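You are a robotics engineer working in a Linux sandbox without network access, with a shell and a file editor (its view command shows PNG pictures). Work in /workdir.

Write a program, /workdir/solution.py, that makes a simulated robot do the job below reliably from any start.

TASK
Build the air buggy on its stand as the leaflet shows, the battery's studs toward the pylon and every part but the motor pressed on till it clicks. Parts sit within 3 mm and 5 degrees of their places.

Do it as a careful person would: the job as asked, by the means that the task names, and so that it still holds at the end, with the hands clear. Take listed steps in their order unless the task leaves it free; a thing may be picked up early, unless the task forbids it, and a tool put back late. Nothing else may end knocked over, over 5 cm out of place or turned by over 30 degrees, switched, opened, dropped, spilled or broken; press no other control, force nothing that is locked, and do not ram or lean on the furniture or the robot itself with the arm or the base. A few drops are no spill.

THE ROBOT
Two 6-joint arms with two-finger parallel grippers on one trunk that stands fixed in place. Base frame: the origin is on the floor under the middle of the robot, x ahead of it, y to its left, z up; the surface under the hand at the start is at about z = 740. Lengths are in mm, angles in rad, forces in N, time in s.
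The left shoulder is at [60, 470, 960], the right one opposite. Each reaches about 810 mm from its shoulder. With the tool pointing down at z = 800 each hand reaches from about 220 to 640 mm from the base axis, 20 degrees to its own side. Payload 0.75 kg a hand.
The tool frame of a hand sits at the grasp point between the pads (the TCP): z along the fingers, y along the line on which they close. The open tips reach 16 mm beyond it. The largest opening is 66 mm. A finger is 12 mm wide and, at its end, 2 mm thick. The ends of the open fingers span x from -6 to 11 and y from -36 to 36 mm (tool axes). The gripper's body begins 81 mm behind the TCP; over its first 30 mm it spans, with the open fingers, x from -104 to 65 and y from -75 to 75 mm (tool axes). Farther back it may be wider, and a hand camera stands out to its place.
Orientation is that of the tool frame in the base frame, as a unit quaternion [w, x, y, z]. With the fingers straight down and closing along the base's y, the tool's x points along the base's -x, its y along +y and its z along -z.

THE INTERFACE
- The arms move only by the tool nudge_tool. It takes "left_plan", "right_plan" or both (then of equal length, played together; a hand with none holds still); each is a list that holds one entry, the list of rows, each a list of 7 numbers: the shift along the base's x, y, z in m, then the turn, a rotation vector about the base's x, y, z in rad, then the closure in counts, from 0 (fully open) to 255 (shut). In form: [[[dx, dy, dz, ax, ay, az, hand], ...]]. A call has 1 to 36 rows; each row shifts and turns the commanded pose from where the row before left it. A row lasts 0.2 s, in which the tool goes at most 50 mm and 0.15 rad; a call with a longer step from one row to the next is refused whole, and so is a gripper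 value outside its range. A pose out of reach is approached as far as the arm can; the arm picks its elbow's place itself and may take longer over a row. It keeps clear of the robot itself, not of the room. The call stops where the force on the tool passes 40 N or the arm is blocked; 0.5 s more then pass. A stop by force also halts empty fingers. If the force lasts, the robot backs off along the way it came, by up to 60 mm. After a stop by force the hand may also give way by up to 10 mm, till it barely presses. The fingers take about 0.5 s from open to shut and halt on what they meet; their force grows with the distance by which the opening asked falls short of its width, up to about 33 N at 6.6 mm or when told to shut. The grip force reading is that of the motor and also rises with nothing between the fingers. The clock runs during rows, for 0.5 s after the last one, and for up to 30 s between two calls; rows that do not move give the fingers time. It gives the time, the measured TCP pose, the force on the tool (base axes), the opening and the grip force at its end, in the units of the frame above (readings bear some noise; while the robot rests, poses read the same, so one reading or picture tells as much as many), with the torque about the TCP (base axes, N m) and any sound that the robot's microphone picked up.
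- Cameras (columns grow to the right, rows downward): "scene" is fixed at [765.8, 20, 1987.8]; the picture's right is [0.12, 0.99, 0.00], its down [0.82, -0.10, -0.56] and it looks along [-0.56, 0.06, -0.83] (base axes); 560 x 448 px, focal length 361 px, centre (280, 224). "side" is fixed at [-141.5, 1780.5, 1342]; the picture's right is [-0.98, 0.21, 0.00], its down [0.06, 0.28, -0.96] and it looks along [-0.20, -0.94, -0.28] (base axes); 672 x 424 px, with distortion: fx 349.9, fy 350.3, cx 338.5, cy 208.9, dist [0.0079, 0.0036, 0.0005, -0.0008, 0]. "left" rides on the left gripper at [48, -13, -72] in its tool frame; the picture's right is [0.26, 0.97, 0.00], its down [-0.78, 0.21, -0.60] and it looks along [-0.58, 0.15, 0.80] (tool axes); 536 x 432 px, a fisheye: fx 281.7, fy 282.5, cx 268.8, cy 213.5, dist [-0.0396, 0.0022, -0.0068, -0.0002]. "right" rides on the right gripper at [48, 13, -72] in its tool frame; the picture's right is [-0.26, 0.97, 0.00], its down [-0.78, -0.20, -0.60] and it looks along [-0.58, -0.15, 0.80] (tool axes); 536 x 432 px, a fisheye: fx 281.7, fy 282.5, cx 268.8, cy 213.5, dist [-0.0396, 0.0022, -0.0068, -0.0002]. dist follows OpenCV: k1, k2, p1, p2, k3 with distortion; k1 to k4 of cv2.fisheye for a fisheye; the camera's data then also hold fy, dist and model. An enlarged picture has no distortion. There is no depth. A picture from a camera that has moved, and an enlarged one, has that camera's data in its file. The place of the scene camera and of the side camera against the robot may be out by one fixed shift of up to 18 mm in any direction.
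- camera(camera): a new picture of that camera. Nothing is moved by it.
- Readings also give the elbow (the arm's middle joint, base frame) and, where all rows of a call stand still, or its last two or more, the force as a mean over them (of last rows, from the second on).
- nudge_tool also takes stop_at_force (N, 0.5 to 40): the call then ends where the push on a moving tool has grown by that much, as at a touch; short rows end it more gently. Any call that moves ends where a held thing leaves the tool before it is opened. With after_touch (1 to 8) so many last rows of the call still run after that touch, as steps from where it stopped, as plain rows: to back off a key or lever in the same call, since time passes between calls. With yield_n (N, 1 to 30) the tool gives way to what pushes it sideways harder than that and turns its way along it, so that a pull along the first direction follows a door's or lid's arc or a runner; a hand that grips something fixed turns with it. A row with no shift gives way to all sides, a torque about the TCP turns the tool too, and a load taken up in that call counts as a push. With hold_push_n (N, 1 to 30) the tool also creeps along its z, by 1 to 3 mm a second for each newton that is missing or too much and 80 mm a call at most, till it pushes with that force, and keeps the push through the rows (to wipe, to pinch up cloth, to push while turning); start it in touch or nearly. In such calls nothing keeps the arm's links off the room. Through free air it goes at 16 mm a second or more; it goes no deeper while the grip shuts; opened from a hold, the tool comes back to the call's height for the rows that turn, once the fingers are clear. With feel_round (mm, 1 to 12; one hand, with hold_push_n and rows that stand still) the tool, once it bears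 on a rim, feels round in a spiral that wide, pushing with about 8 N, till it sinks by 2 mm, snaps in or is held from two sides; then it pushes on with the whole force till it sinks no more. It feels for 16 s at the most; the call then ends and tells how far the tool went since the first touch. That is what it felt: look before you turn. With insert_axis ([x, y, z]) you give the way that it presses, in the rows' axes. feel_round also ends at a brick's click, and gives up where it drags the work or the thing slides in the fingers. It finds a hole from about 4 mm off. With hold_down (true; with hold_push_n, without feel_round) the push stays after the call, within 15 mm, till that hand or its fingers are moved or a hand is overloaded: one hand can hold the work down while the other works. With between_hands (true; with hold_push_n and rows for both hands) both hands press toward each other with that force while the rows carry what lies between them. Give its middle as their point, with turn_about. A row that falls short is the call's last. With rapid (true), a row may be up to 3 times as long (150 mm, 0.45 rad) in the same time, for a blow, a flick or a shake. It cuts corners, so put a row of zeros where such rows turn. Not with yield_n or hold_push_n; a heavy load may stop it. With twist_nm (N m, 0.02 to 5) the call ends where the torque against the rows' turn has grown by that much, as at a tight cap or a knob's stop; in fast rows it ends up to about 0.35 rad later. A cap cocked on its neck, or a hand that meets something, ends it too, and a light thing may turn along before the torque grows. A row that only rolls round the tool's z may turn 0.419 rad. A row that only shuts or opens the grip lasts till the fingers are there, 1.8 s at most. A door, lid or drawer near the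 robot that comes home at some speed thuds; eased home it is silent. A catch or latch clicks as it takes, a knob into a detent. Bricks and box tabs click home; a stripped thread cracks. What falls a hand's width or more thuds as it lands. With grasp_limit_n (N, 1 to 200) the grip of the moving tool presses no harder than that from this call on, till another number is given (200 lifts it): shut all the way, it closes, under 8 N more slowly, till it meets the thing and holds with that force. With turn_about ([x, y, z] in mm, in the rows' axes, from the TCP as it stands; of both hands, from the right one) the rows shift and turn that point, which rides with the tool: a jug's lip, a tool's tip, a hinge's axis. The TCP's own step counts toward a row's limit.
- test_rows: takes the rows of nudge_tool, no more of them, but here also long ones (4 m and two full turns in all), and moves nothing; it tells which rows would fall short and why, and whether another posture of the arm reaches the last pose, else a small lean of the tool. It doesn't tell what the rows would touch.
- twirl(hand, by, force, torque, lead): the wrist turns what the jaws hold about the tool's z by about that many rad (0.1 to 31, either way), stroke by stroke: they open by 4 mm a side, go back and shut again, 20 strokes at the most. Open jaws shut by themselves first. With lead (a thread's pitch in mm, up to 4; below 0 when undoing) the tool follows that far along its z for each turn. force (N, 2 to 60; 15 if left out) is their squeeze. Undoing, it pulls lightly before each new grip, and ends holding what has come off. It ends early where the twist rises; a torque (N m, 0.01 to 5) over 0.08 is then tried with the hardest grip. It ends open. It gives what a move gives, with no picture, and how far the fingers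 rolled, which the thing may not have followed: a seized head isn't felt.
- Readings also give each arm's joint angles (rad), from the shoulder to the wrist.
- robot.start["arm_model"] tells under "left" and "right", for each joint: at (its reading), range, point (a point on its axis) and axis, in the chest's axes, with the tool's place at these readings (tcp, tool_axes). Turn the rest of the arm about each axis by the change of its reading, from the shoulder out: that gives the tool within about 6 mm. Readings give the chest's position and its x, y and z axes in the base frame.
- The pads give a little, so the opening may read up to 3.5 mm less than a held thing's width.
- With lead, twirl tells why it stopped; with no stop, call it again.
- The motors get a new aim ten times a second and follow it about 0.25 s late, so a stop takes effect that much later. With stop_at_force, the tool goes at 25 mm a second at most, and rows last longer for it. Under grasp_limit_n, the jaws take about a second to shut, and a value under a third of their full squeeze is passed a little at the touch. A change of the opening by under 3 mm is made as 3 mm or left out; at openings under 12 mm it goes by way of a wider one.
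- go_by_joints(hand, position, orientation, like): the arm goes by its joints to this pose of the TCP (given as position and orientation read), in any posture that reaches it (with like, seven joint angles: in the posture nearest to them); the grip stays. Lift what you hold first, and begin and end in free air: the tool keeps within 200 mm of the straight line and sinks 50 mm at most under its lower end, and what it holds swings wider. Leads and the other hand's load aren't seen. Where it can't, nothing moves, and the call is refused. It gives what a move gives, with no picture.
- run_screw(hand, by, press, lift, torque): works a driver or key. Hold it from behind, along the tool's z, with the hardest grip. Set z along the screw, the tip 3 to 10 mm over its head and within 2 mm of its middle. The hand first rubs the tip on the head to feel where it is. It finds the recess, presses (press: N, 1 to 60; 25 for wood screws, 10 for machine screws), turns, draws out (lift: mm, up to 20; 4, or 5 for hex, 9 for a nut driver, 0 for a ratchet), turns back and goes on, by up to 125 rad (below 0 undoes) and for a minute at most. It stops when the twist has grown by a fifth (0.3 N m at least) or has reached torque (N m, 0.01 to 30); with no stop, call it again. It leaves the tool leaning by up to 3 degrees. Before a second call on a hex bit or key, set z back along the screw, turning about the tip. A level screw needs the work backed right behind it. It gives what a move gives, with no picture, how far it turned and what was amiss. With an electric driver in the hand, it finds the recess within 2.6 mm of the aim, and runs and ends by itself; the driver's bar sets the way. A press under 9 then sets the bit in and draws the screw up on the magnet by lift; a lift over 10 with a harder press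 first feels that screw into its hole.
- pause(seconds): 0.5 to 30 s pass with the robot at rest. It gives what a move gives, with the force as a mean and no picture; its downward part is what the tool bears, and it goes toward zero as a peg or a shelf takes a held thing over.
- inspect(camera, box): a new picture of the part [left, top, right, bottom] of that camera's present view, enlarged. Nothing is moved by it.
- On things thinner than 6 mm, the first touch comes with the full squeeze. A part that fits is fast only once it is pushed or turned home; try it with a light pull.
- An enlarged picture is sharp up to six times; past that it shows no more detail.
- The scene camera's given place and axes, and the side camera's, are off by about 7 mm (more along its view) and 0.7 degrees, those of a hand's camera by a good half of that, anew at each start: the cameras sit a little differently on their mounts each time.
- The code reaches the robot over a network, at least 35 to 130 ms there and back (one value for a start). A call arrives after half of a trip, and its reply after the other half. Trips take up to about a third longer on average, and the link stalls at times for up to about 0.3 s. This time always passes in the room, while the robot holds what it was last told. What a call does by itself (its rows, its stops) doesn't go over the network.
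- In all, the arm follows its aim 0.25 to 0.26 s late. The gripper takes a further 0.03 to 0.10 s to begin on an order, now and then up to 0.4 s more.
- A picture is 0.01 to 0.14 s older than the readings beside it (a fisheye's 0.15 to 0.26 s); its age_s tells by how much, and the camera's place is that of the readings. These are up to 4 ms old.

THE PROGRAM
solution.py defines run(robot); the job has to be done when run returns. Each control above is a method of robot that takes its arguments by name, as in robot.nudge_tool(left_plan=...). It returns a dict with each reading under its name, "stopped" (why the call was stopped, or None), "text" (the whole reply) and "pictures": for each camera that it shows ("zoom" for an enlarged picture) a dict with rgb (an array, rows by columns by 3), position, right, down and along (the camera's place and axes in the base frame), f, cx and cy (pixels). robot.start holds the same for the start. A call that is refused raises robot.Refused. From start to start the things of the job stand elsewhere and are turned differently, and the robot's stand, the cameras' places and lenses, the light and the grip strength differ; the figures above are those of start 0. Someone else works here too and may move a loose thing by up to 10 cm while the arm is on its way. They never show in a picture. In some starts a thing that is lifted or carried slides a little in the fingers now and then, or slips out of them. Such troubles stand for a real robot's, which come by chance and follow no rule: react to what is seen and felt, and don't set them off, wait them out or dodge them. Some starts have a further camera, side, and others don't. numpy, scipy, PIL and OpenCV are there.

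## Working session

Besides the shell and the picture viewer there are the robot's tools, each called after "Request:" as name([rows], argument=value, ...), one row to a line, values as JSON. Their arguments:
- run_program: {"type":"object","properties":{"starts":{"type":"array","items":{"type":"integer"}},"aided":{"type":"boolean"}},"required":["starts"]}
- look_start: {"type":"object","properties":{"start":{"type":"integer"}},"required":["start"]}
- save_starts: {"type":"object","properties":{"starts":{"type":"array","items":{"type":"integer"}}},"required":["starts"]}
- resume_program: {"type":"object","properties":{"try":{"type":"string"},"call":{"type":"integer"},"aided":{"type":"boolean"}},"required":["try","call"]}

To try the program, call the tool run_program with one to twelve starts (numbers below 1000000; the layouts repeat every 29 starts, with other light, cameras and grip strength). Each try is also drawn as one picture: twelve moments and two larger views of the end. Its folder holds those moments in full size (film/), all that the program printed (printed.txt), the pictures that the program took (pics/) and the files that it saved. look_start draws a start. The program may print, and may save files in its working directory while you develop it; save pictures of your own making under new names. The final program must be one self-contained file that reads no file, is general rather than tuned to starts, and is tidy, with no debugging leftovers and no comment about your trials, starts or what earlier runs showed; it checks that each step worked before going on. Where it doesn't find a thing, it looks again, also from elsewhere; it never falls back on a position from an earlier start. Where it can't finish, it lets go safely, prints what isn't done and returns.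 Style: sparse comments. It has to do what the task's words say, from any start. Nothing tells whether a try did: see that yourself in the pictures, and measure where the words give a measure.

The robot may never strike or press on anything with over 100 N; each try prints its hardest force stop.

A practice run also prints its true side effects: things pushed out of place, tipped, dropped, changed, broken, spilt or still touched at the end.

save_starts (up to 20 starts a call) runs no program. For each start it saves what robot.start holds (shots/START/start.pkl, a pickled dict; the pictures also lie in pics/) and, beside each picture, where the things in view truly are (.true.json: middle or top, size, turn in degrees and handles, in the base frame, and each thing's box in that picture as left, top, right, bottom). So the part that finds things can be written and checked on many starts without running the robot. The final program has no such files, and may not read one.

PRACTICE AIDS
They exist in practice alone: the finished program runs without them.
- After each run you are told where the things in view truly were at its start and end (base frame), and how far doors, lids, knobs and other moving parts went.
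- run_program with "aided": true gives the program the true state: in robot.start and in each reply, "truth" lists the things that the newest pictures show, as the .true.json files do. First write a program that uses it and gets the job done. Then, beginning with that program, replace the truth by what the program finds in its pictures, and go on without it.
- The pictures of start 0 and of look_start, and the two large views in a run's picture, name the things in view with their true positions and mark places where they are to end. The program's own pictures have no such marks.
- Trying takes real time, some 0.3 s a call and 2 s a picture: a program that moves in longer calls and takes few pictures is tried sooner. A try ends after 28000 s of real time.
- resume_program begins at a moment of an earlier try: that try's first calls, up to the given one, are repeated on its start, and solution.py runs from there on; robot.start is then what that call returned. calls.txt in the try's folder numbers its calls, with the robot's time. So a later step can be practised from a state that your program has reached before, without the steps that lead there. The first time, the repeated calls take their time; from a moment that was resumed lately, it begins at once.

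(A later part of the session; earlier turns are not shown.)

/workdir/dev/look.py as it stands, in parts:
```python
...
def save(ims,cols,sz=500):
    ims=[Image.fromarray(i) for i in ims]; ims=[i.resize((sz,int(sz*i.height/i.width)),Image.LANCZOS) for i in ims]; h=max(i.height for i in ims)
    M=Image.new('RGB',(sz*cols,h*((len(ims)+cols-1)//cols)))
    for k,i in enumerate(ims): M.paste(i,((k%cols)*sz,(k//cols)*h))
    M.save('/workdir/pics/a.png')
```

View /workdir/runs/059_start146/film.png

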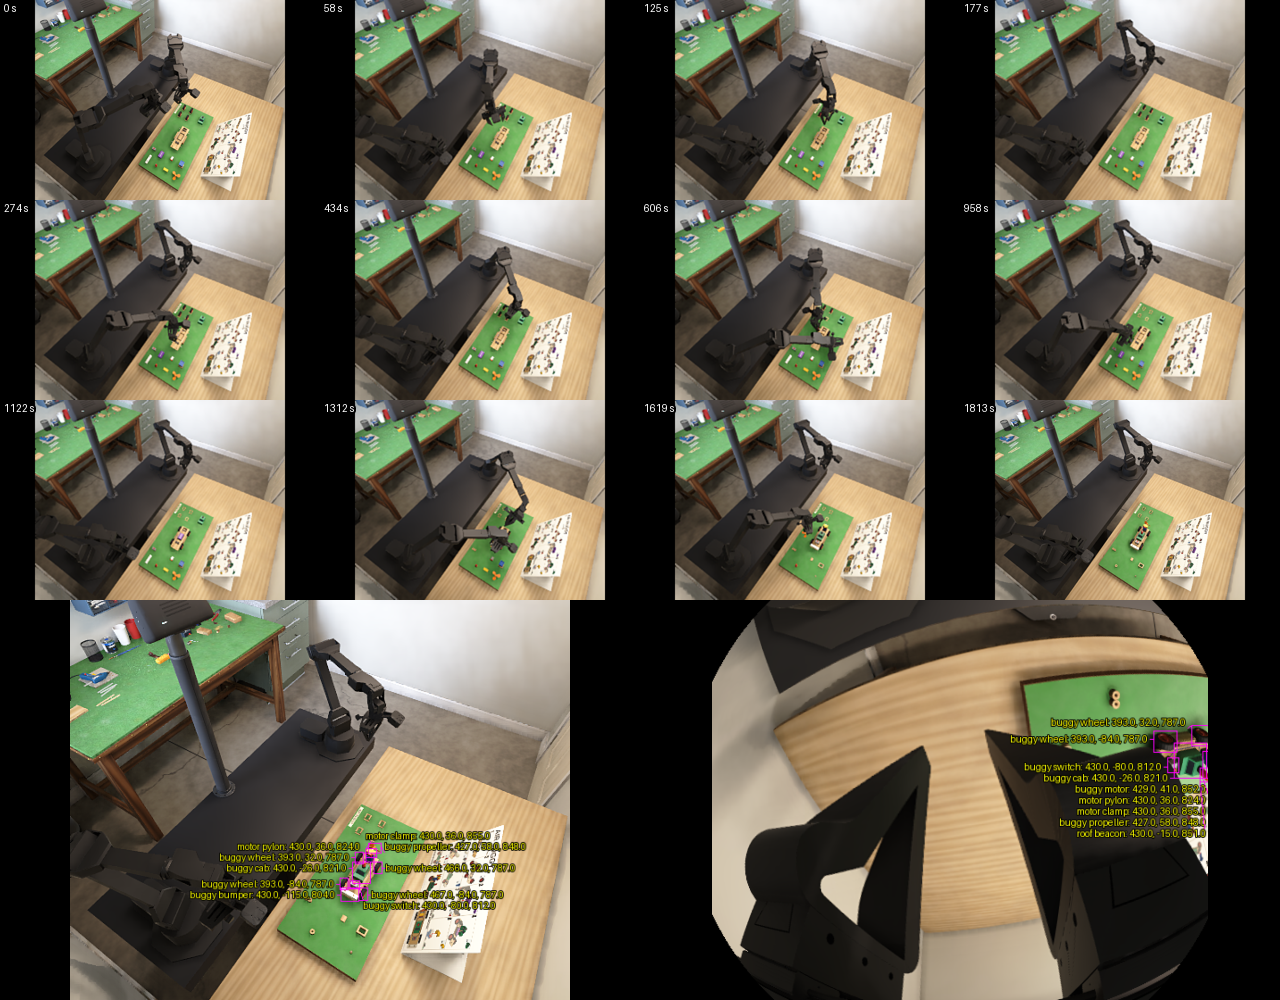

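Request:
run_program(starts=[148,149,159,160,162,163,169,170,182,211,223,191])

```text
start 148: the program ran to its end; ended at 1852 s after 1086 calls; force stops 0; side effects: none; picture: runs/060_start148/film.png
truly, at the start (base frame, mm): buggy motor middle [500.0, -130.0, 780.0], turned 0.0 degrees; buggy wheel middle [385.0, 277.0, 786.0], turned -90.0 degrees; buggy wheel middle [385.0, 201.0, 786.0], turned -90.0 degrees; buggy wheel middle [447.0, 277.0, 786.0], turned -90.0 degrees; buggy wheel middle [447.0, 201.0, 786.0], turned -90.0 degrees; motor pylon middle [570.0, -140.0, 791.0], turned -90.0 degrees; motor clamp middle [500.0, -215.0, 773.0], turned -90.0 degrees; buggy propeller middle [570.0, -220.0, 785.0], turned -90.0 degrees; purple block battery middle [425.0, -145.0, 774.0], turned -90.0 degrees; buggy cab middle [550.0, 240.0, 788.0], turned -90.0 degrees; roof beacon middle [435.0, -225.0, 783.0], turned -90.0 degrees; buggy switch middle [365.0, -140.0, 780.0], turned -90.0 degrees; buggy bumper middle [370.0, -215.0, 772.0], turned 0.0 degrees; front right axle middle [448.0, -33.0, 787.0], turned to 0.0 degrees (shut 0.0, open 360.0); rear right axle middle [448.0, 83.0, 787.0], turned to 0.0 degrees (shut 0.0, open 360.0); buggy chassis middle [480.0, 18.0, 795.0], turned -90.0 degrees
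truly, at the end (base frame, mm): buggy motor middle [480.0, 92.0, 852.0], turned -1.0 degrees; buggy wheel middle [517.0, -33.0, 787.0], turned 90.0 degrees; buggy wheel middle [443.0, 83.0, 787.0], turned 90.0 degrees; buggy wheel middle [443.0, -33.0, 787.0], turned -90.0 degrees; buggy wheel middle [516.0, 83.0, 787.0], turned -90.0 degrees; motor pylon middle [480.0, 87.0, 824.0], turned -91.0 degrees; motor clamp middle [480.0, 87.0, 855.0], turned -90.0 degrees; buggy propeller middle [478.0, 109.0, 848.0], turned 179.0 degrees; purple block battery middle [480.0, 25.0, 806.0], turned -91.0 degrees; buggy cab middle [480.0, 25.0, 821.0], turned -90.0 degrees; roof beacon middle [480.0, 36.0, 851.0], turned 106.0 degrees; buggy switch middle [480.0, -29.0, 812.0], turned 90.0 degrees; buggy bumper middle [480.0, -64.0, 804.0], turned 90.0 degrees
truly, parts that move: front right axle turns from 0 (shut) to 360 (open) degrees: 0 at the start, -1.2 to 11.4 on the way, 11.4 at the end; rear right axle turns from 0 (shut) to 360 (open) degrees: 0 at the start, -7.2 to 0.1 on the way, -6.5 at the end; front left axle turns from 0 (shut) to 360 (open) degrees: -0 at the start, -14 to 0.2 on the way, -10.8 at the end; rear left axle turns from 0 (shut) to 360 (open) degrees: -0 at the start, -14.3 to -0 on the way, -8 at the end

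start 149: the program ran to its end; ended at 1763 s after 958 calls; force stops 0; side effects: none; picture: runs/060_start149/film.png
truly, at the start (base frame, mm): buggy motor middle [450.0, -80.0, 780.0], turned 0.0 degrees; buggy wheel middle [335.0, 327.0, 786.0], turned -90.0 degrees; buggy wheel middle [335.0, 251.0, 786.0], turned -90.0 degrees; buggy wheel middle [397.0, 327.0, 786.0], turned -90.0 degrees; buggy wheel middle [397.0, 251.0, 786.0], turned -90.0 degrees; motor pylon middle [520.0, -90.0, 791.0], turned -90.0 degrees; motor clamp middle [450.0, -165.0, 773.0], turned -90.0 degrees; buggy propeller middle [520.0, -170.0, 785.0], turned -90.0 degrees; purple block battery middle [375.0, -95.0, 774.0], turned -90.0 degrees; buggy cab middle [500.0, 290.0, 788.0], turned -90.0 degrees; roof beacon middle [385.0, -175.0, 783.0], turned -90.0 degrees; buggy switch middle [315.0, -90.0, 780.0], turned -90.0 degrees; buggy bumper middle [320.0, -165.0, 772.0], turned 0.0 degrees; rear right axle middle [398.0, 133.0, 787.0], turned to 0.0 degrees (shut 0.0, open 360.0); buggy chassis middle [430.0, 69.0, 795.0], turned -90.0 degrees; front right axle middle [398.0, 17.0, 787.0], turned to 0.0 degrees (shut 0.0, open 360.0)
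truly, at the end (base frame, mm): buggy motor middle [429.0, 141.0, 852.0], turned 0.0 degrees; buggy wheel middle [393.0, 133.0, 787.0], turned -90.0 degrees; buggy wheel middle [393.0, 17.0, 787.0], turned 90.0 degrees; buggy wheel middle [466.0, 17.0, 787.0], turned 90.0 degrees; buggy wheel middle [466.0, 133.0, 787.0], turned -90.0 degrees; motor pylon middle [430.0, 137.0, 824.0], turned -90.0 degrees; motor clamp middle [430.0, 137.0, 855.0], turned -90.0 degrees; buggy propeller middle [427.0, 159.0, 847.0], turned -180.0 degrees; purple block battery middle [430.0, 75.0, 806.0], turned -91.0 degrees; buggy cab middle [430.0, 75.0, 821.0], turned -90.0 degrees; roof beacon middle [430.0, 86.0, 851.0], turned 94.0 degrees; buggy switch middle [430.0, 21.0, 812.0], turned -90.0 degrees; buggy bumper middle [430.0, -14.0, 804.0], turned 90.0 degrees; rear right axle middle [397.0, 133.0, 787.0], turned to -1.7 degrees (shut 0.0, open 360.0); buggy chassis middle [430.0, 68.0, 795.0], turned -90.0 degrees
truly, parts that move: rear right axle turns from 0 (shut) to 360 (open) degrees: 0 at the start, -1.9 to 0.5 on the way, -1.7 at the end; front right axle turns from 0 (shut) to 360 (open) degrees: 0 at the start, 0 to 29.5 on the way, 28.7 at the end; front left axle turns from 0 (shut) to 360 (open) degrees: -0 at the start, -4.8 to -0 on the way, -4 at the end; rear left axle turns from 0 (shut) to 360 (open) degrees: -0 at the start, -0 to 16 on the way, 15.6 at the end

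start 159: the program ran to its end; ended at 1850 s after 1072 calls; force stops 0; side effects: none; picture: runs/060_start159/film.png
truly, at the start (base frame, mm): buggy motor middle [450.0, -80.0, 780.0], turned 0.0 degrees; buggy wheel middle [335.0, 327.0, 786.0], turned -90.0 degrees; buggy wheel middle [335.0, 251.0, 786.0], turned -90.0 degrees; buggy wheel middle [397.0, 327.0, 786.0], turned -90.0 degrees; buggy wheel middle [397.0, 251.0, 786.0], turned -90.0 degrees; motor pylon middle [520.0, -90.0, 791.0], turned -90.0 degrees; motor clamp middle [450.0, -165.0, 773.0], turned -90.0 degrees; buggy propeller middle [520.0, -170.0, 785.0], turned -90.0 degrees; purple block battery middle [375.0, -95.0, 774.0], turned -90.0 degrees; buggy cab middle [500.0, 290.0, 788.0], turned -90.0 degrees; roof beacon middle [385.0, -175.0, 783.0], turned -90.0 degrees; buggy switch middle [315.0, -90.0, 780.0], turned -90.0 degrees; buggy bumper middle [320.0, -165.0, 772.0], turned 0.0 degrees; front right axle middle [398.0, 17.0, 787.0], turned to 0.0 degrees (shut 0.0, open 360.0); buggy chassis middle [430.0, 68.0, 795.0], turned -90.0 degrees; air buggy board middle [425.0, 75.0, 768.0], turned -90.0 degrees
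truly, at the end (base frame, mm): buggy motor middle [430.0, 141.0, 852.0], turned 0.0 degrees; buggy wheel middle [393.0, 132.0, 787.0], turned -90.0 degrees; buggy wheel middle [393.0, 16.0, 787.0], turned 90.0 degrees; buggy wheel middle [466.0, 16.0, 787.0], turned 90.0 degrees; buggy wheel middle [466.0, 132.0, 787.0], turned -90.0 degrees; motor pylon middle [430.0, 136.0, 824.0], turned -90.0 degrees; motor clamp middle [430.0, 136.0, 855.0], turned -90.0 degrees; buggy propeller middle [427.0, 158.0, 856.0], turned 180.0 degrees; purple block battery middle [430.0, 74.0, 806.0], turned -90.0 degrees; buggy cab middle [430.0, 74.0, 821.0], turned -90.0 degrees; roof beacon middle [430.0, 85.0, 851.0], turned 135.0 degrees; buggy switch middle [430.0, 20.0, 812.0], turned -90.0 degrees; buggy bumper middle [430.0, -15.0, 804.0], turned 90.0 degrees; buggy chassis middle [430.0, 68.0, 795.0], turned -90.0 degrees
truly, parts that move: front right axle turns from 0 (shut) to 360 (open) degrees: 0 at the start, -17.1 to 19.5 on the way, 17 at the end; front left axle turns from 0 (shut) to 360 (open) degrees: -0 at the start, -2.3 to 1.2 on the way, -2.3 at the end; rear right axle turns from 0 (shut) to 360 (open) degrees: 0 at the start, -23.2 to 0 on the way, -23 at the end; rear left axle turns from 0 (shut) to 360 (open) degrees: -0 at the start, -0 to 11 on the way, 6.2 at the end

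start 160: the program ran to its end; ended at 1946 s after 1083 calls; force stops 0; side effects: none; picture: runs/060_start160/film.png
truly, at the start (base frame, mm): buggy motor middle [450.0, -80.0, 780.0], turned 0.0 degrees; buggy wheel middle [335.0, 327.0, 786.0], turned -90.0 degrees; buggy wheel middle [335.0, 251.0, 786.0], turned -90.0 degrees; buggy wheel middle [397.0, 327.0, 786.0], turned -90.0 degrees; buggy wheel middle [397.0, 251.0, 786.0], turned -90.0 degrees; motor pylon middle [520.0, -90.0, 791.0], turned -90.0 degrees; motor clamp middle [450.0, -165.0, 773.0], turned -90.0 degrees; buggy propeller middle [520.0, -170.0, 785.0], turned -90.0 degrees; purple block battery middle [375.0, -95.0, 774.0], turned -90.0 degrees; buggy cab middle [500.0, 290.0, 788.0], turned -90.0 degrees; roof beacon middle [385.0, -175.0, 783.0], turned -90.0 degrees; buggy switch middle [315.0, -90.0, 780.0], turned -90.0 degrees; buggy bumper middle [320.0, -165.0, 772.0], turned 0.0 degrees; buggy chassis middle [430.0, 68.0, 795.0], turned -90.0 degrees; air buggy board middle [425.0, 75.0, 768.0], turned -90.0 degrees
truly, at the end (base frame, mm): buggy motor middle [429.0, 140.0, 852.0], turned 0.0 degrees; buggy wheel middle [393.0, 132.0, 787.0], turned -90.0 degrees; buggy wheel middle [393.0, 16.0, 787.0], turned 90.0 degrees; buggy wheel middle [466.0, 16.0, 787.0], turned 90.0 degrees; buggy wheel middle [466.0, 132.0, 787.0], turned -90.0 degrees; motor pylon middle [429.0, 136.0, 824.0], turned -90.0 degrees; motor clamp middle [429.0, 136.0, 855.0], turned -90.0 degrees; buggy propeller middle [434.0, 158.0, 852.0], turned 0.0 degrees; purple block battery middle [429.0, 74.0, 806.0], turned -91.0 degrees; buggy cab middle [429.0, 74.0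, 821.0], turned -90.0 degrees; roof beacon middle [429.0, 85.0, 851.0], turned 134.0 degrees; buggy switch middle [429.0, 20.0, 812.0], turned -90.0 degrees; buggy bumper middle [429.0, -15.0, 804.0], turned 90.0 degrees; rear left axle middle [462.0, 132.0, 787.0], turned to 2.3 degrees (shut 0.0, open 360.0); buggy chassis middle [429.0, 68.0, 795.0], turned -90.0 degrees
truly, parts that move: front right axle turns from 0 (shut) to 360 (open) degrees: 0 at the start, 0 to 0.7 on the way, 0.6 at the end; front left axle turns from 0 (shut) to 360 (open) degrees: -0 at the start, -24.3 to -0 on the way, -23.9 at the end; rear right axle turns from 0 (shut) to 360 (open) degrees: 0 at the start, 0 to 5.4 on the way, 4.3 at the end; rear left axle turns from 0 (shut) to 360 (open) degrees: -0 at the start, -0 to 5.3 on the way, 2.3 at the end

start 162: the program ran to its end; ended at 1988 s after 1111 calls; force stops 0; side effects: none; picture: runs/060_start162/film.png
truly, at the start (base frame, mm): buggy motor middle [500.0, -280.0, 780.0], turned 0.0 degrees; buggy wheel middle [385.0, 127.0, 786.0], turned -90.0 degrees; buggy wheel middle [385.0, 51.0, 786.0], turned -90.0 degrees; buggy wheel middle [447.0, 127.0, 786.0], turned -90.0 degrees; buggy wheel middle [447.0, 51.0, 786.0], turned -90.0 degrees; motor pylon middle [570.0, -290.0, 791.0], turned -90.0 degrees; motor clamp middle [500.0, -365.0, 773.0], turned -90.0 degrees; buggy propeller middle [570.0, -370.0, 785.0], turned -90.0 degrees; purple block battery middle [425.0, -295.0, 774.0], turned -90.0 degrees; buggy cab middle [550.0, 90.0, 788.0], turned -90.0 degrees; roof beacon middle [435.0, -375.0, 783.0], turned -90.0 degrees; buggy switch middle [365.0, -290.0, 780.0], turned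 -90.0 degrees; buggy bumper middle [370.0, -365.0, 772.0], turned 0.0 degrees; buggy chassis middle [480.0, -131.0, 795.0], turned -90.0 degrees; front right axle middle [448.0, -183.0, 787.0], turned to 0.0 degrees (shut 0.0, open 360.0); air buggy board middle [475.0, -125.0, 768.0], turned -90.0 degrees
truly, at the end (base frame, mm): buggy motor middle [479.0, -60.0, 852.0], turned 0.0 degrees; buggy wheel middle [444.0, -184.0, 787.0], turned -90.0 degrees; buggy wheel middle [517.0, -184.0, 787.0], turned -90.0 degrees; buggy wheel middle [443.0, -68.0, 787.0], turned -90.0 degrees; buggy wheel middle [516.0, -68.0, 787.0], turned -90.0 degrees; motor pylon middle [480.0, -64.0, 824.0], turned -90.0 degrees; motor clamp middle [480.0, -64.0, 855.0], turned 90.0 degrees; buggy propeller middle [477.0, -42.0, 848.0], turned -180.0 degrees; purple block battery middle [480.0, -126.0, 806.0], turned -90.0 degrees; buggy cab middle [480.0, -126.0, 821.0], turned -90.0 degrees; roof beacon middle [480.0, -115.0, 851.0], turned 61.0 degrees; buggy switch middle [481.0, -180.0, 812.0], turned -90.0 degrees; buggy bumper middle [481.0, -215.0, 804.0], turned -89.0 degrees; front right axle middle [448.0, -184.0, 787.0], turned to -0.5 degrees (shut 0.0, open 360.0); buggy chassis middle [480.0, -132.0, 795.0], turned -90.0 degrees
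truly, parts that move: front right axle turns from 0 (shut) to 360 (open) degrees: 0 at the start, -1.2 to 2.1 on the way, -0.5 at the end; rear right axle turns from 0 (shut) to 360 (open) degrees: 0 at the start, 0 to 35.5 on the way, 30.8 at the end; front left axle turns from 0 (shut) to 360 (open) degrees: -0 at the start, -0 to 14.7 on the way, 2.6 at the end; rear left axle turns from 0 (shut) to 360 (open) degrees: -0 at the start, -0 to 25.5 on the way, 23.9 at the end

start 163: the program ran to its end; ended at 1839 s after 1024 calls; force stops 0; side effects: none; picture: runs/060_start163/film.png
truly, at the start (base frame, mm): buggy motor middle [500.0, -280.0, 780.0], turned 0.0 degrees; buggy wheel middle [385.0, 127.0, 786.0], turned -90.0 degrees; buggy wheel middle [385.0, 51.0, 786.0], turned -90.0 degrees; buggy wheel middle [447.0, 127.0, 786.0], turned -90.0 degrees; buggy wheel middle [447.0, 51.0, 786.0], turned -90.0 degrees; motor pylon middle [570.0, -290.0, 791.0], turned -90.0 degrees; motor clamp middle [500.0, -365.0, 773.0], turned -90.0 degrees; buggy propeller middle [570.0, -370.0, 785.0], turned -90.0 degrees; purple block battery middle [425.0, -295.0, 774.0], turned -90.0 degrees; buggy cab middle [550.0, 90.0, 788.0], turned -90.0 degrees; roof beacon middle [435.0, -375.0, 783.0], turned -90.0 degrees; buggy switch middle [365.0, -290.0, 780.0], turned -90.0 degrees; buggy bumper middle [370.0, -365.0, 772.0], turned 0.0 degrees; rear right axle middle [448.0, -67.0, 787.0], turned to 0.0 degrees (shut 0.0, open 360.0); buggy chassis middle [480.0, -131.0, 795.0], turned -90.0 degrees; air buggy board middle [475.0, -125.0, 768.0], turned -90.0 degrees
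truly, at the end (base frame, mm): buggy motor middle [479.0, -60.0, 852.0], turned 0.0 degrees; buggy wheel middle [444.0, -184.0, 787.0], turned -90.0 degrees; buggy wheel middle [517.0, -184.0, 787.0], turned -90.0 degrees; buggy wheel middle [443.0, -68.0, 787.0], turned -90.0 degrees; buggy wheel middle [517.0, -68.0, 787.0], turned -90.0 degrees; motor pylon middle [480.0, -64.0, 824.0], turned -90.0 degrees; motor clamp middle [480.0, -64.0, 855.0], turned 91.0 degrees; buggy propeller middle [477.0, -42.0, 848.0], turned 180.0 degrees; purple block battery middle [480.0, -126.0, 806.0], turned -91.0 degrees; buggy cab middle [480.0, -126.0, 821.0], turned -90.0 degrees; roof beacon middle [480.0, -115.0, 851.0], turned -136.0 degrees; buggy switch middle [480.0, -180.0, 812.0], turned -90.0 degrees; buggy bumper middle [480.0, -215.0, 804.0], turned -90.0 degrees; front right axle middle [448.0, -184.0, 787.0], turned to -23.6 degrees (shut 0.0, open 360.0); buggy chassis middle [480.0, -132.0, 795.0], turned -90.0 degrees
truly, parts that move: rear right axle turns from 0 (shut) to 360 (open) degrees: 0 at the start, -11 to 0 on the way, -10.6 at the end; front right axle turns from 0 (shut) to 360 (open) degrees: 0 at the start, -24.6 to 0 on the way, -23.6 at the end; rear left axle turns from 0 (shut) to 360 (open) degrees: -0 at the start, -0.6 to 16.2 on the way, -0 at the end; front left axle turns from 0 (shut) to 360 (open) degrees: -0 at the start, -0.6 to 3.2 on the way, 3.2 at the end

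start 169: the program ran to its end; ended at 1716 s after 960 calls; force stops 0; side effects: none; picture: runs/060_start169/film.png
truly, at the start (base frame, mm): buggy motor middle [450.0, -80.0, 780.0], turned 0.0 degrees; buggy wheel middle [335.0, 327.0, 786.0], turned -90.0 degrees; buggy wheel middle [335.0, 251.0, 786.0], turned -90.0 degrees; buggy wheel middle [397.0, 327.0, 786.0], turned -90.0 degrees; buggy wheel middle [397.0, 251.0, 786.0], turned -90.0 degrees; motor pylon middle [520.0, -90.0, 791.0], turned -90.0 degrees; motor clamp middle [450.0, -165.0, 773.0], turned -90.0 degrees; buggy propeller middle [520.0, -170.0, 785.0], turned -90.0 degrees; purple block battery middle [375.0, -95.0, 774.0], turned -90.0 degrees; buggy cab middle [500.0, 290.0, 788.0], turned -90.0 degrees; roof beacon middle [385.0, -175.0, 783.0], turned -90.0 degrees; buggy switch middle [315.0, -90.0, 780.0], turned -90.0 degrees; buggy bumper middle [320.0, -165.0, 772.0], turned 0.0 degrees; front right axle middle [398.0, 17.0, 787.0], turned to 0.0 degrees (shut 0.0, open 360.0); rear right axle middle [398.0, 133.0, 787.0], turned to 0.0 degrees (shut 0.0, open 360.0); buggy chassis middle [430.0, 68.0, 795.0], turned -90.0 degrees
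truly, at the end (base frame, mm): buggy motor middle [429.0, 141.0, 852.0], turned 0.0 degrees; buggy wheel middle [466.0, 17.0, 787.0], turned 90.0 degrees; buggy wheel middle [393.0, 17.0, 787.0], turned 90.0 degrees; buggy wheel middle [393.0, 133.0, 787.0], turned -90.0 degrees; buggy wheel middle [466.0, 133.0, 787.0], turned -90.0 degrees; motor pylon middle [430.0, 137.0, 824.0], turned -90.0 degrees; motor clamp middle [430.0, 137.0, 855.0], turned -90.0 degrees; buggy propeller middle [427.0, 159.0, 847.0], turned -180.0 degrees; purple block battery middle [430.0, 75.0, 806.0], turned -90.0 degrees; buggy cab middle [430.0, 75.0, 821.0], turned -90.0 degrees; roof beacon middle [430.0, 86.0, 851.0], turned 117.0 degrees; buggy switch middle [430.0, 21.0, 812.0], turned -90.0 degrees; buggy bumper middle [430.0, -14.0, 804.0], turned 90.0 degrees; buggy chassis middle [430.0, 68.0, 795.0], turned -90.0 degrees
truly, parts that move: front right axle turns from 0 (shut) to 360 (open) degrees: 0 at the start, -11.6 to 12.2 on the way, 12.1 at the end; rear right axle turns from 0 (shut) to 360 (open) degrees: 0 at the start, -6.7 to 15.7 on the way, 15.7 at the end; front left axle turns from 0 (shut) to 360 (open) degrees: -0 at the start, -24.3 to 1 on the way, -24.1 at the end; rear left axle turns from 0 (shut) to 360 (open) degrees: -0 at the start, -25.4 to -0 on the way, -17 at the end

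start 170: the program ran to its end; ended at 1713 s after 980 calls; force stops 0; side effects: none; picture: runs/060_start170/film.png
truly, at the start (base frame, mm): buggy motor middle [500.0, -130.0, 780.0], turned 0.0 degrees; buggy wheel middle [385.0, 277.0, 786.0], turned -90.0 degrees; buggy wheel middle [385.0, 201.0, 786.0], turned -90.0 degrees; buggy wheel middle [447.0, 277.0, 786.0], turned -90.0 degrees; buggy wheel middle [447.0, 201.0, 786.0], turned -90.0 degrees; motor pylon middle [570.0, -140.0, 791.0], turned -90.0 degrees; motor clamp middle [500.0, -215.0, 773.0], turned -90.0 degrees; buggy propeller middle [570.0, -220.0, 785.0], turned -90.0 degrees; purple block battery middle [425.0, -145.0, 774.0], turned -90.0 degrees; buggy cab middle [550.0, 240.0, 788.0], turned -90.0 degrees; roof beacon middle [435.0, -225.0, 783.0], turned -90.0 degrees; buggy switch middle [365.0, -140.0, 780.0], turned -90.0 degrees; buggy bumper middle [370.0, -215.0, 772.0], turned 0.0 degrees; buggy chassis middle [480.0, 18.0, 795.0], turned -90.0 degrees; rear right axle middle [448.0, 83.0, 787.0], turned to 0.0 degrees (shut 0.0, open 360.0); air buggy board middle [475.0, 25.0, 768.0], turned -90.0 degrees
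truly, at the end (base frame, mm): buggy motor middle [480.0, 91.0, 852.0], turned -1.0 degrees; buggy wheel middle [516.0, -34.0, 787.0], turned 90.0 degrees; buggy wheel middle [443.0, 82.0, 787.0], turned 90.0 degrees; buggy wheel middle [443.0, -34.0, 787.0], turned -90.0 degrees; buggy wheel middle [516.0, 82.0, 787.0], turned -90.0 degrees; motor pylon middle [480.0, 86.0, 824.0], turned -91.0 degrees; motor clamp middle [480.0, 86.0, 855.0], turned -91.0 degrees; buggy propeller middle [478.0, 108.0, 847.0], turned 179.0 degrees; purple block battery middle [480.0, 24.0, 806.0], turned -91.0 degrees; buggy cab middle [480.0, 24.0, 821.0], turned -90.0 degrees; roof beacon middle [480.0, 35.0, 851.0], turned 103.0 degrees; buggy switch middle [480.0, -30.0, 812.0], turned 90.0 degrees; buggy bumper middle [480.0, -65.0, 804.0], turned 90.0 degrees
truly, parts that move: rear right axle turns from 0 (shut) to 360 (open) degrees: 0 at the start, 0 to 15.7 on the way, 15.5 at the end; front right axle turns from 0 (shut) to 360 (open) degrees: 0 at the start, -3.3 to 11.8 on the way, 11.8 at the end; front left axle turns from 0 (shut) to 360 (open) degrees: -0 at the start, -0 to 7.1 on the way, 6.6 at the end; rear left axle turns from 0 (shut) to 360 (open) degrees: -0 at the start, -15 to -0 on the way, -7.6 at the end

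start 182: the program ran to its end; ended at 1921 s after 1015 calls; force stops 0; side effects: none; picture: runs/060_start182/film.png
truly, at the start (base frame, mm): buggy motor middle [550.0, -280.0, 780.0], turned 0.0 degrees; buggy wheel middle [435.0, 127.0, 786.0], turned -90.0 degrees; buggy wheel middle [435.0, 51.0, 786.0], turned -90.0 degrees; buggy wheel middle [497.0, 128.0, 786.0], turned -90.0 degrees; buggy wheel middle [497.0, 52.0, 786.0], turned -90.0 degrees; motor pylon middle [620.0, -290.0, 791.0], turned -90.0 degrees; motor clamp middle [550.0, -365.0, 773.0], turned -90.0 degrees; buggy propeller middle [620.0, -369.0, 785.0], turned -90.0 degrees; purple block battery middle [475.0, -295.0, 774.0], turned -90.0 degrees; buggy cab middle [600.0, 90.0, 788.0], turned -90.0 degrees; roof beacon middle [485.0, -375.0, 783.0], turned -90.0 degrees; buggy switch middle [415.0, -290.0, 780.0], turned -90.0 degrees; buggy bumper middle [420.0, -365.0, 772.0], turned 0.0 degrees; buggy chassis middle [530.0, -131.0, 795.0], turned -90.0 degrees; air buggy board middle [525.0, -125.0, 768.0], turned -90.0 degrees
truly, at the end (base frame, mm): buggy motor middle [529.0, -59.0, 852.0], turned 0.0 degrees; buggy wheel middle [493.0, -68.0, 787.0], turned -90.0 degrees; buggy wheel middle [493.0, -184.0, 787.0], turned 90.0 degrees; buggy wheel middle [566.0, -68.0, 787.0], turned 90.0 degrees; buggy wheel middle [567.0, -184.0, 787.0], turned -90.0 degrees; motor pylon middle [530.0, -64.0, 824.0], turned -90.0 degrees; motor clamp middle [530.0, -64.0, 855.0], turned -90.0 degrees; buggy propeller middle [527.0, -42.0, 848.0], turned 180.0 degrees; purple block battery middle [530.0, -126.0, 806.0], turned -90.0 degrees; buggy cab middle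 [530.0, -126.0, 821.0], turned -90.0 degrees; roof beacon middle [530.0, -115.0, 851.0], turned 93.0 degrees; buggy switch middle [530.0, -180.0, 812.0], turned -90.0 degrees; buggy bumper middle [530.0, -215.0, 804.0], turned -90.0 degrees
truly, parts that move: rear right axle turns from 0 (shut) to 360 (open) degrees: 0 at the start, -12.5 to 0 on the way, -11 at the end; front right axle turns from 0 (shut) to 360 (open) degrees: 0 at the start, -7 to 0.1 on the way, -3.8 at the end; rear left axle turns from 0 (shut) to 360 (open) degrees: -0 at the start, -0 to 22.5 on the way, 7.3 at the end; front left axle turns from 0 (shut) to 360 (open) degrees: -0 at the start, -13.9 to 0.6 on the way, -13.3 at the end

start 211: the program ran to its end; ended at 2142 s after 1176 calls; force stops 0; side effects: none; picture: runs/060_start211/film.png
truly, at the start (base frame, mm): buggy motor middle [550.0, -280.0, 780.0], turned 0.0 degrees; buggy wheel middle [435.0, 127.0, 786.0], turned -90.0 degrees; buggy wheel middle [435.0, 51.0, 786.0], turned -90.0 degrees; buggy wheel middle [497.0, 127.0, 786.0], turned -90.0 degrees; buggy wheel middle [497.0, 51.0, 786.0], turned -90.0 degrees; motor pylon middle [620.0, -290.0, 791.0], turned -90.0 degrees; motor clamp middle [550.0, -365.0, 773.0], turned -90.0 degrees; buggy propeller middle [620.0, -370.0, 785.0], turned -90.0 degrees; purple block battery middle [475.0, -295.0, 774.0], turned -90.0 degrees; buggy cab middle [600.0, 90.0, 788.0], turned -90.0 degrees; roof beacon middle [485.0, -375.0, 783.0], turned -90.0 degrees; buggy switch middle [415.0, -290.0, 780.0], turned -90.0 degrees; buggy bumper middle [420.0, -365.0, 772.0], turned 0.0 degrees; buggy chassis middle [530.0, -132.0, 795.0],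 turned -90.0 degrees; rear right axle middle [498.0, -67.0, 787.0], turned to 0.0 degrees (shut 0.0, open 360.0); air buggy board middle [525.0, -125.0, 768.0], turned -90.0 degrees
truly, at the end (base frame, mm): buggy motor middle [530.0, -59.0, 852.0], turned -1.0 degrees; buggy wheel middle [493.0, -68.0, 787.0], turned -90.0 degrees; buggy wheel middle [493.0, -184.0, 787.0], turned 90.0 degrees; buggy wheel middle [566.0, -68.0, 787.0], turned 90.0 degrees; buggy wheel middle [566.0, -184.0, 787.0], turned -90.0 degrees; motor pylon middle [529.0, -64.0, 824.0], turned -90.0 degrees; buggy propeller middle [535.0, -42.0, 851.0], turned -1.0 degrees; purple block battery middle [530.0, -126.0, 806.0], turned -90.0 degrees; buggy cab middle [530.0, -126.0, 821.0], turned -90.0 degrees; roof beacon middle [529.0, -115.0, 851.0], turned 118.0 degrees; buggy switch middle [530.0, -180.0, 812.0], turned 90.0 degrees; buggy bumper middle [530.0, -215.0, 804.0], turned -90.0 degrees
truly, parts that move: rear right axle turns from 0 (shut) to 360 (open) degrees: 0 at the start, -15 to 0 on the way, -14.3 at the end; front right axle turns from 0 (shut) to 360 (open) degrees: 0 at the start, -22.3 to 0 on the way, -21 at the end; rear left axle turns from 0 (shut) to 360 (open) degrees: -0 at the start, -15.4 to -0 on the way, -14.9 at the end; front left axle turns from 0 (shut) to 360 (open) degrees: -0 at the start, -15.2 to 1.5 on the way, -14.7 at the end

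start 223: the program ran to its end; ended at 1705 s after 985 calls; force stops 0; side effects: none; picture: runs/060_start223/film.png
truly, at the start (base frame, mm): buggy motor middle [500.0, -180.0, 780.0], turned 0.0 degrees; buggy wheel middle [385.0, 227.0, 786.0], turned -90.0 degrees; buggy wheel middle [385.0, 151.0, 786.0], turned -90.0 degrees; buggy wheel middle [447.0, 227.0, 786.0], turned -90.0 degrees; buggy wheel middle [447.0, 151.0, 786.0], turned -90.0 degrees; motor pylon middle [570.0, -190.0, 791.0], turned -90.0 degrees; motor clamp middle [500.0, -265.0, 773.0], turned -90.0 degrees; buggy propeller middle [570.0, -270.0, 785.0], turned -90.0 degrees; purple block battery middle [425.0, -195.0, 774.0], turned -90.0 degrees; buggy cab middle [550.0, 190.0, 788.0], turned -90.0 degrees; roof beacon middle [435.0, -275.0, 783.0], turned -90.0 degrees; buggy switch middle [365.0, -190.0, 780.0], turned -90.0 degrees; buggy bumper middle [370.0, -265.0, 772.0], turned 0.0 degrees; rear right axle middle [448.0, 33.0, 787.0], turned to 0.0 degrees (shut 0.0, open 360.0); front right axle middle [448.0, -83.0, 787.0], turned to 0.0 degrees (shut 0.0, open 360.0); buggy chassis middle [480.0, -32.0, 795.0], turned -90.0 degrees
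truly, at the end (base frame, mm): buggy wheel middle [443.0, -84.0, 787.0], turned -90.0 degrees; buggy wheel middle [517.0, -84.0, 787.0], turned -90.0 degrees; buggy wheel middle [443.0, 32.0, 787.0], turned -90.0 degrees; buggy wheel middle [517.0, 32.0, 787.0], turned -90.0 degrees; motor pylon middle [480.0, 36.0, 824.0], turned -91.0 degrees; motor clamp middle [480.0, 36.0, 855.0], turned 90.0 degrees; buggy propeller middle [478.0, 58.0, 848.0], turned 180.0 degrees; purple block battery middle [480.0, -26.0, 806.0], turned -90.0 degrees; buggy cab middle [480.0, -26.0, 821.0], turned -90.0 degrees; roof beacon middle [480.0, -15.0, 851.0], turned 120.0 degrees; buggy switch middle [480.0, -80.0, 812.0], turned 90.0 degrees; buggy bumper middle [480.0, -115.0, 804.0], turned -90.0 degrees
truly, parts that move: rear right axle turns from 0 (shut) to 360 (open) degrees: 0 at the start, 0 to 10.8 on the way, 10.6 at the end; front right axle turns from 0 (shut) to 360 (open) degrees: 0 at the start, 0 to 10.4 on the way, 10.4 at the end; rear left axle turns from 0 (shut) to 360 (open) degrees: -0 at the start, -15.9 to -0 on the way, -6.6 at the end; front left axle turns from 0 (shut) to 360 (open) degrees: -0 at the start, -9.1 to 8.5 on the way, 7 at the end

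start 191: the program ran to its end; ended at 1770 s after 1000 calls; force stops 0; side effects: none; picture: runs/060_start191/film.png
truly, at the start (base frame, mm): buggy motor middle [500.0, -280.0, 780.0], turned 0.0 degrees; buggy wheel middle [385.0, 127.0, 786.0], turned -90.0 degrees; buggy wheel middle [385.0, 51.0, 786.0], turned -90.0 degrees; buggy wheel middle [447.0, 127.0, 786.0], turned -90.0 degrees; buggy wheel middle [447.0, 51.0, 786.0], turned -90.0 degrees; motor pylon middle [570.0, -290.0, 791.0], turned -90.0 degrees; motor clamp middle [500.0, -365.0, 773.0], turned -90.0 degrees; buggy propeller middle [570.0, -370.0, 785.0], turned -90.0 degrees; purple block battery middle [425.0, -295.0, 774.0], turned -90.0 degrees; buggy cab middle [550.0, 90.0, 788.0], turned -90.0 degrees; roof beacon middle [435.0, -375.0, 783.0], turned -90.0 degrees; buggy switch middle [365.0, -290.0, 780.0], turned -90.0 degrees; buggy bumper middle [370.0, -365.0, 772.0], turned 0.0 degrees; rear right axle middle [448.0, -67.0, 787.0], turned to 0.0 degrees (shut 0.0, open 360.0); front right axle middle [448.0, -183.0, 787.0], turned to 0.0 degrees (shut 0.0, open 360.0); buggy chassis middle [480.0, -132.0, 795.0], turned -90.0 degrees
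truly, at the end (base frame, mm): buggy motor middle [479.0, -60.0, 852.0], turned 0.0 degrees; buggy wheel middle [443.0, -184.0, 787.0], turned -90.0 degrees; buggy wheel middle [516.0, -184.0, 787.0], turned -90.0 degrees; buggy wheel middle [443.0, -68.0, 787.0], turned -90.0 degrees; buggy wheel middle [516.0, -68.0, 787.0], turned -90.0 degrees; motor pylon middle [480.0, -64.0, 824.0], turned -90.0 degrees; motor clamp middle [480.0, -64.0, 855.0], turned 90.0 degrees; buggy propeller middle [476.0, -42.0, 848.0], turned -180.0 degrees; purple block battery middle [480.0, -126.0, 806.0], turned -90.0 degrees; buggy cab middle [480.0, -126.0, 821.0], turned -90.0 degrees; roof beacon middle [480.0, -115.0, 851.0], turned 60.0 degrees; buggy switch middle [480.0, -180.0, 812.0], turned -90.0 degrees; buggy bumper middle [480.0, -215.0, 804.0], turned -90.0 degrees; front right axle middle [447.0, -184.0, 787.0], turned to -27.5 degrees (shut 0.0, open 360.0); buggy chassis middle [480.0, -133.0, 795.0], turned -90.0 degrees
truly, parts that move: rear right axle turns from 0 (shut) to 360 (open) degrees: 0 at the start, -7.9 to 0 on the way, -3.6 at the end; front right axle turns from 0 (shut) to 360 (open) degrees: 0 at the start, -28.3 to 0.1 on the way, -27.5 at the end; front left axle turns from 0 (shut) to 360 (open) degrees: -0 at the start, -18.4 to 0.9 on the way, -17.5 at the end; rear left axle turns from 0 (shut) to 360 (open) degrees: -0 at the start, -0.6 to 14 on the way, 0.5 at the end
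```

```bash
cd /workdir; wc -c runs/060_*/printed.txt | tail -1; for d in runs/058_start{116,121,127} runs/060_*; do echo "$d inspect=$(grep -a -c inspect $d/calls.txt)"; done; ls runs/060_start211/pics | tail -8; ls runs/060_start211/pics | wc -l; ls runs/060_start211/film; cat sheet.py
```

```text
0 total
runs/058_start116 inspect=158
runs/058_start121 inspect=162
runs/058_start127 inspect=168
runs/060_start148 inspect=162
runs/060_start149 inspect=155
runs/060_start159 inspect=158
runs/060_start160 inspect=169
runs/060_start162 inspect=166
runs/060_start163 inspect=161
runs/060_start169 inspect=155
runs/060_start170 inspect=159
runs/060_start182 inspect=169
runs/060_start191 inspect=158
runs/060_start211 inspect=192
runs/060_start223 inspect=158
970_zoom.json
970_zoom.png
991_zoom.json
991_zoom.png
993_zoom.json
993_zoom.png
997_zoom.json
997_zoom.png
392
00_0s.png
01_65s.png
02_138s.png
03_207s.png
04_352s.png
05_499s.png
06_779s.png
07_1074s.png
08_1327s.png
09_1559s.png
10_1924s.png
11_2142s.png
import sys,glob
from PIL import Image
# sheet.py run cols size idx...   (idx: n or a-b, or a file name)
d=sorted(glob.glob(f'/workdir/runs/{sys.argv[1]}*'))[0]; cols=int(sys.argv[2]); sz=int(sys.argv[3]); F=[]
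for a in sys.argv[4:]:
    if a[0].isdigit() and '.' not in a:
        lo,hi=(a.split('-')*2)[:2]; F+=[f'{d}/f{i:03d}.jpg' for i in range(int(lo),int(hi)+1)]
    else: F+=sorted(glob.glob(f'{d}/{a}'))
ims=[Image.open(f).convert('RGB') for f in F if glob.glob(f)]; ims=[i.resize((sz,int(sz*i.height/i.width)),Image.LANCZOS) for i in ims]; h=max(i.height for i in ims)
M=Image.new('RGB',(sz*cols,h*((len(ims)+cols-1)//cols)))
for k,i in enumerate(ims): M.paste(i,((k%cols)*sz,(k//cols)*h))
M.save('/workdir/pics/a.png')
```

```bash
cd /workdir; cat > last.py <<'E'
import sys,glob,os
from PIL import Image,ImageDraw
# last.py out cols size RUN:from:to ...  (slices of the run's zoom pictures, upright, numbered by call)
out,cols,sz=sys.argv[1],int(sys.argv[2]),int(sys.argv[3]); ims=[]
for a in sys.argv[4:]:
    r,lo,hi=a.split(':'); F=sorted(glob.glob(f'runs/{r}/pics/*_zoom.png'),key=lambda f:int(os.path.basename(f).split('_')[0]))
    for f in F[int(lo) if lo else None:int(hi) if hi else None]:
        i=Image.open(f).convert('RGB').rotate(180); i.thumbnail((sz,sz),Image.LANCZOS); ImageDraw.Draw(i).text((3,3),r[-3:]+' c'+os.path.basename(f).split('_')[0],fill=(255,0,255)); ims.append(i)
M=Image.new('RGB',(sz*cols,sz*((len(ims)+cols-1)//cols)))
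for k,i in enumerate(ims): M.paste(i,((k%cols)*sz,(k//cols)*sz))
M.save(out)
E
python last.py pics/end_211_223.png 3 420 060_start211:-11:-10 060_start211:-6:-5 060_start211:-2:-1 060_start223:-10:-9 060_start223:-6:-5 060_start223:-2:-1; python last.py pics/late_211.png 10 150 060_start211:-60:
```

```text
(no output)
```

View /workdir/pics/end_211_223.png

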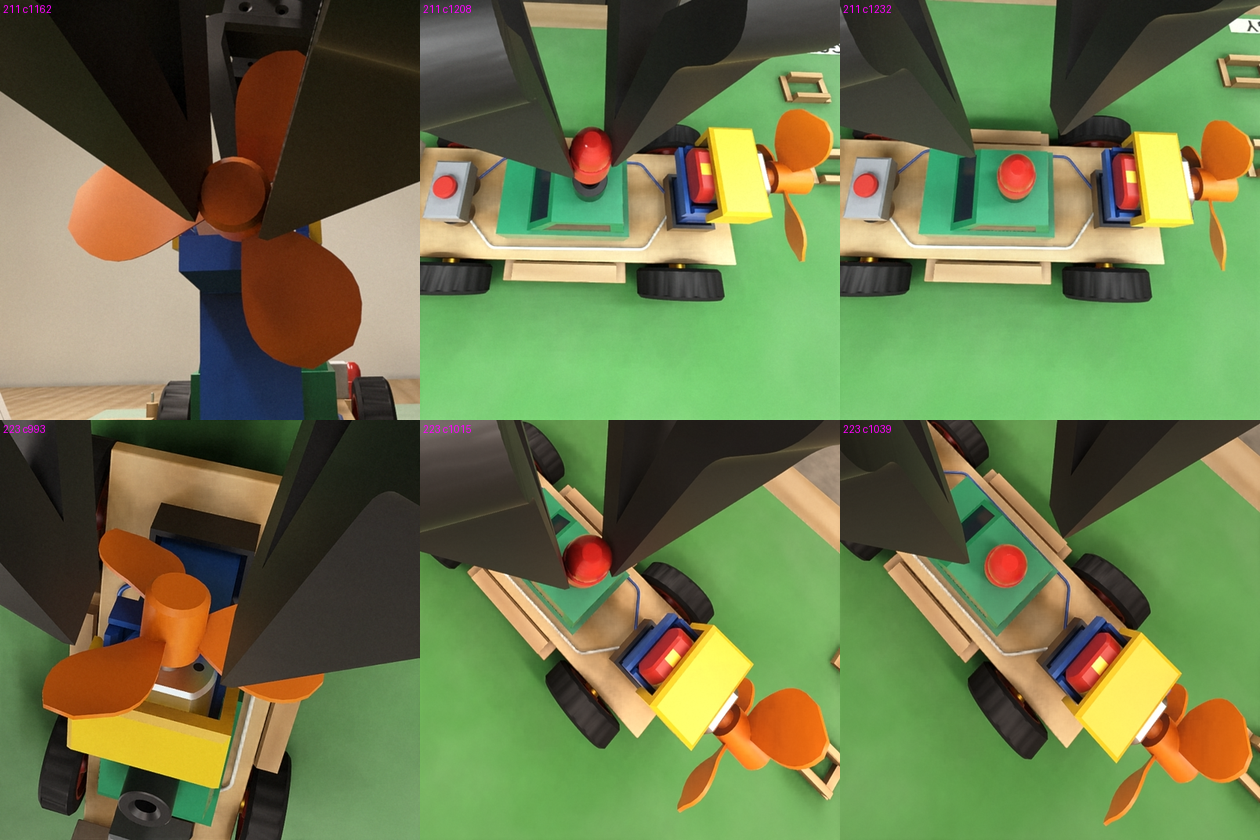

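View /workdir/pics/late_211.png

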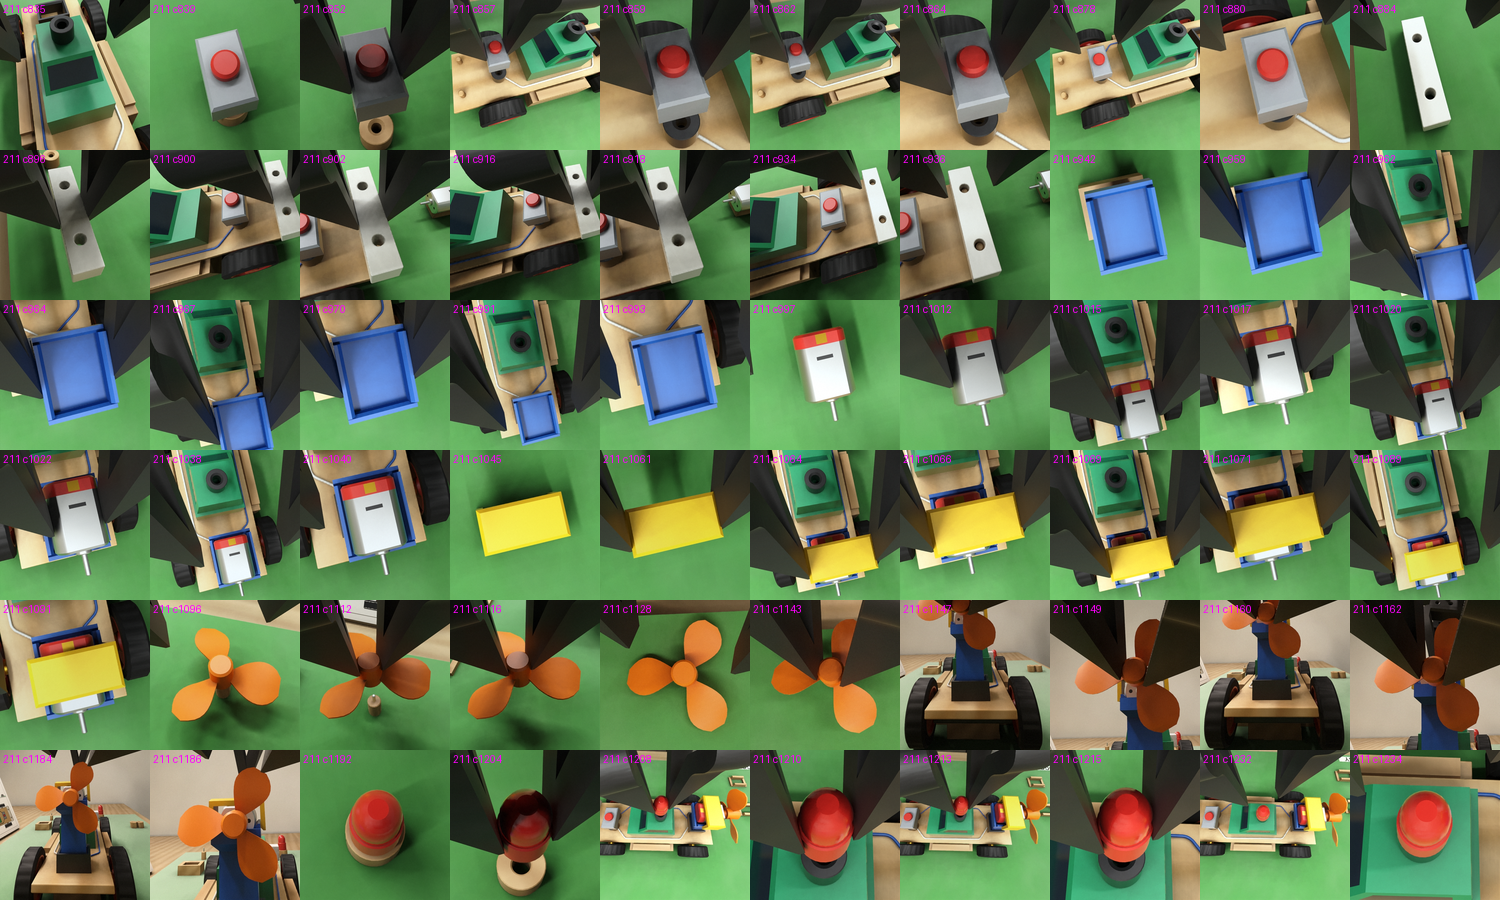

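```bash
cd /workdir; python last.py pics/early_211.png 14 110 060_start211:38:-58
```

```text
(no output)
```

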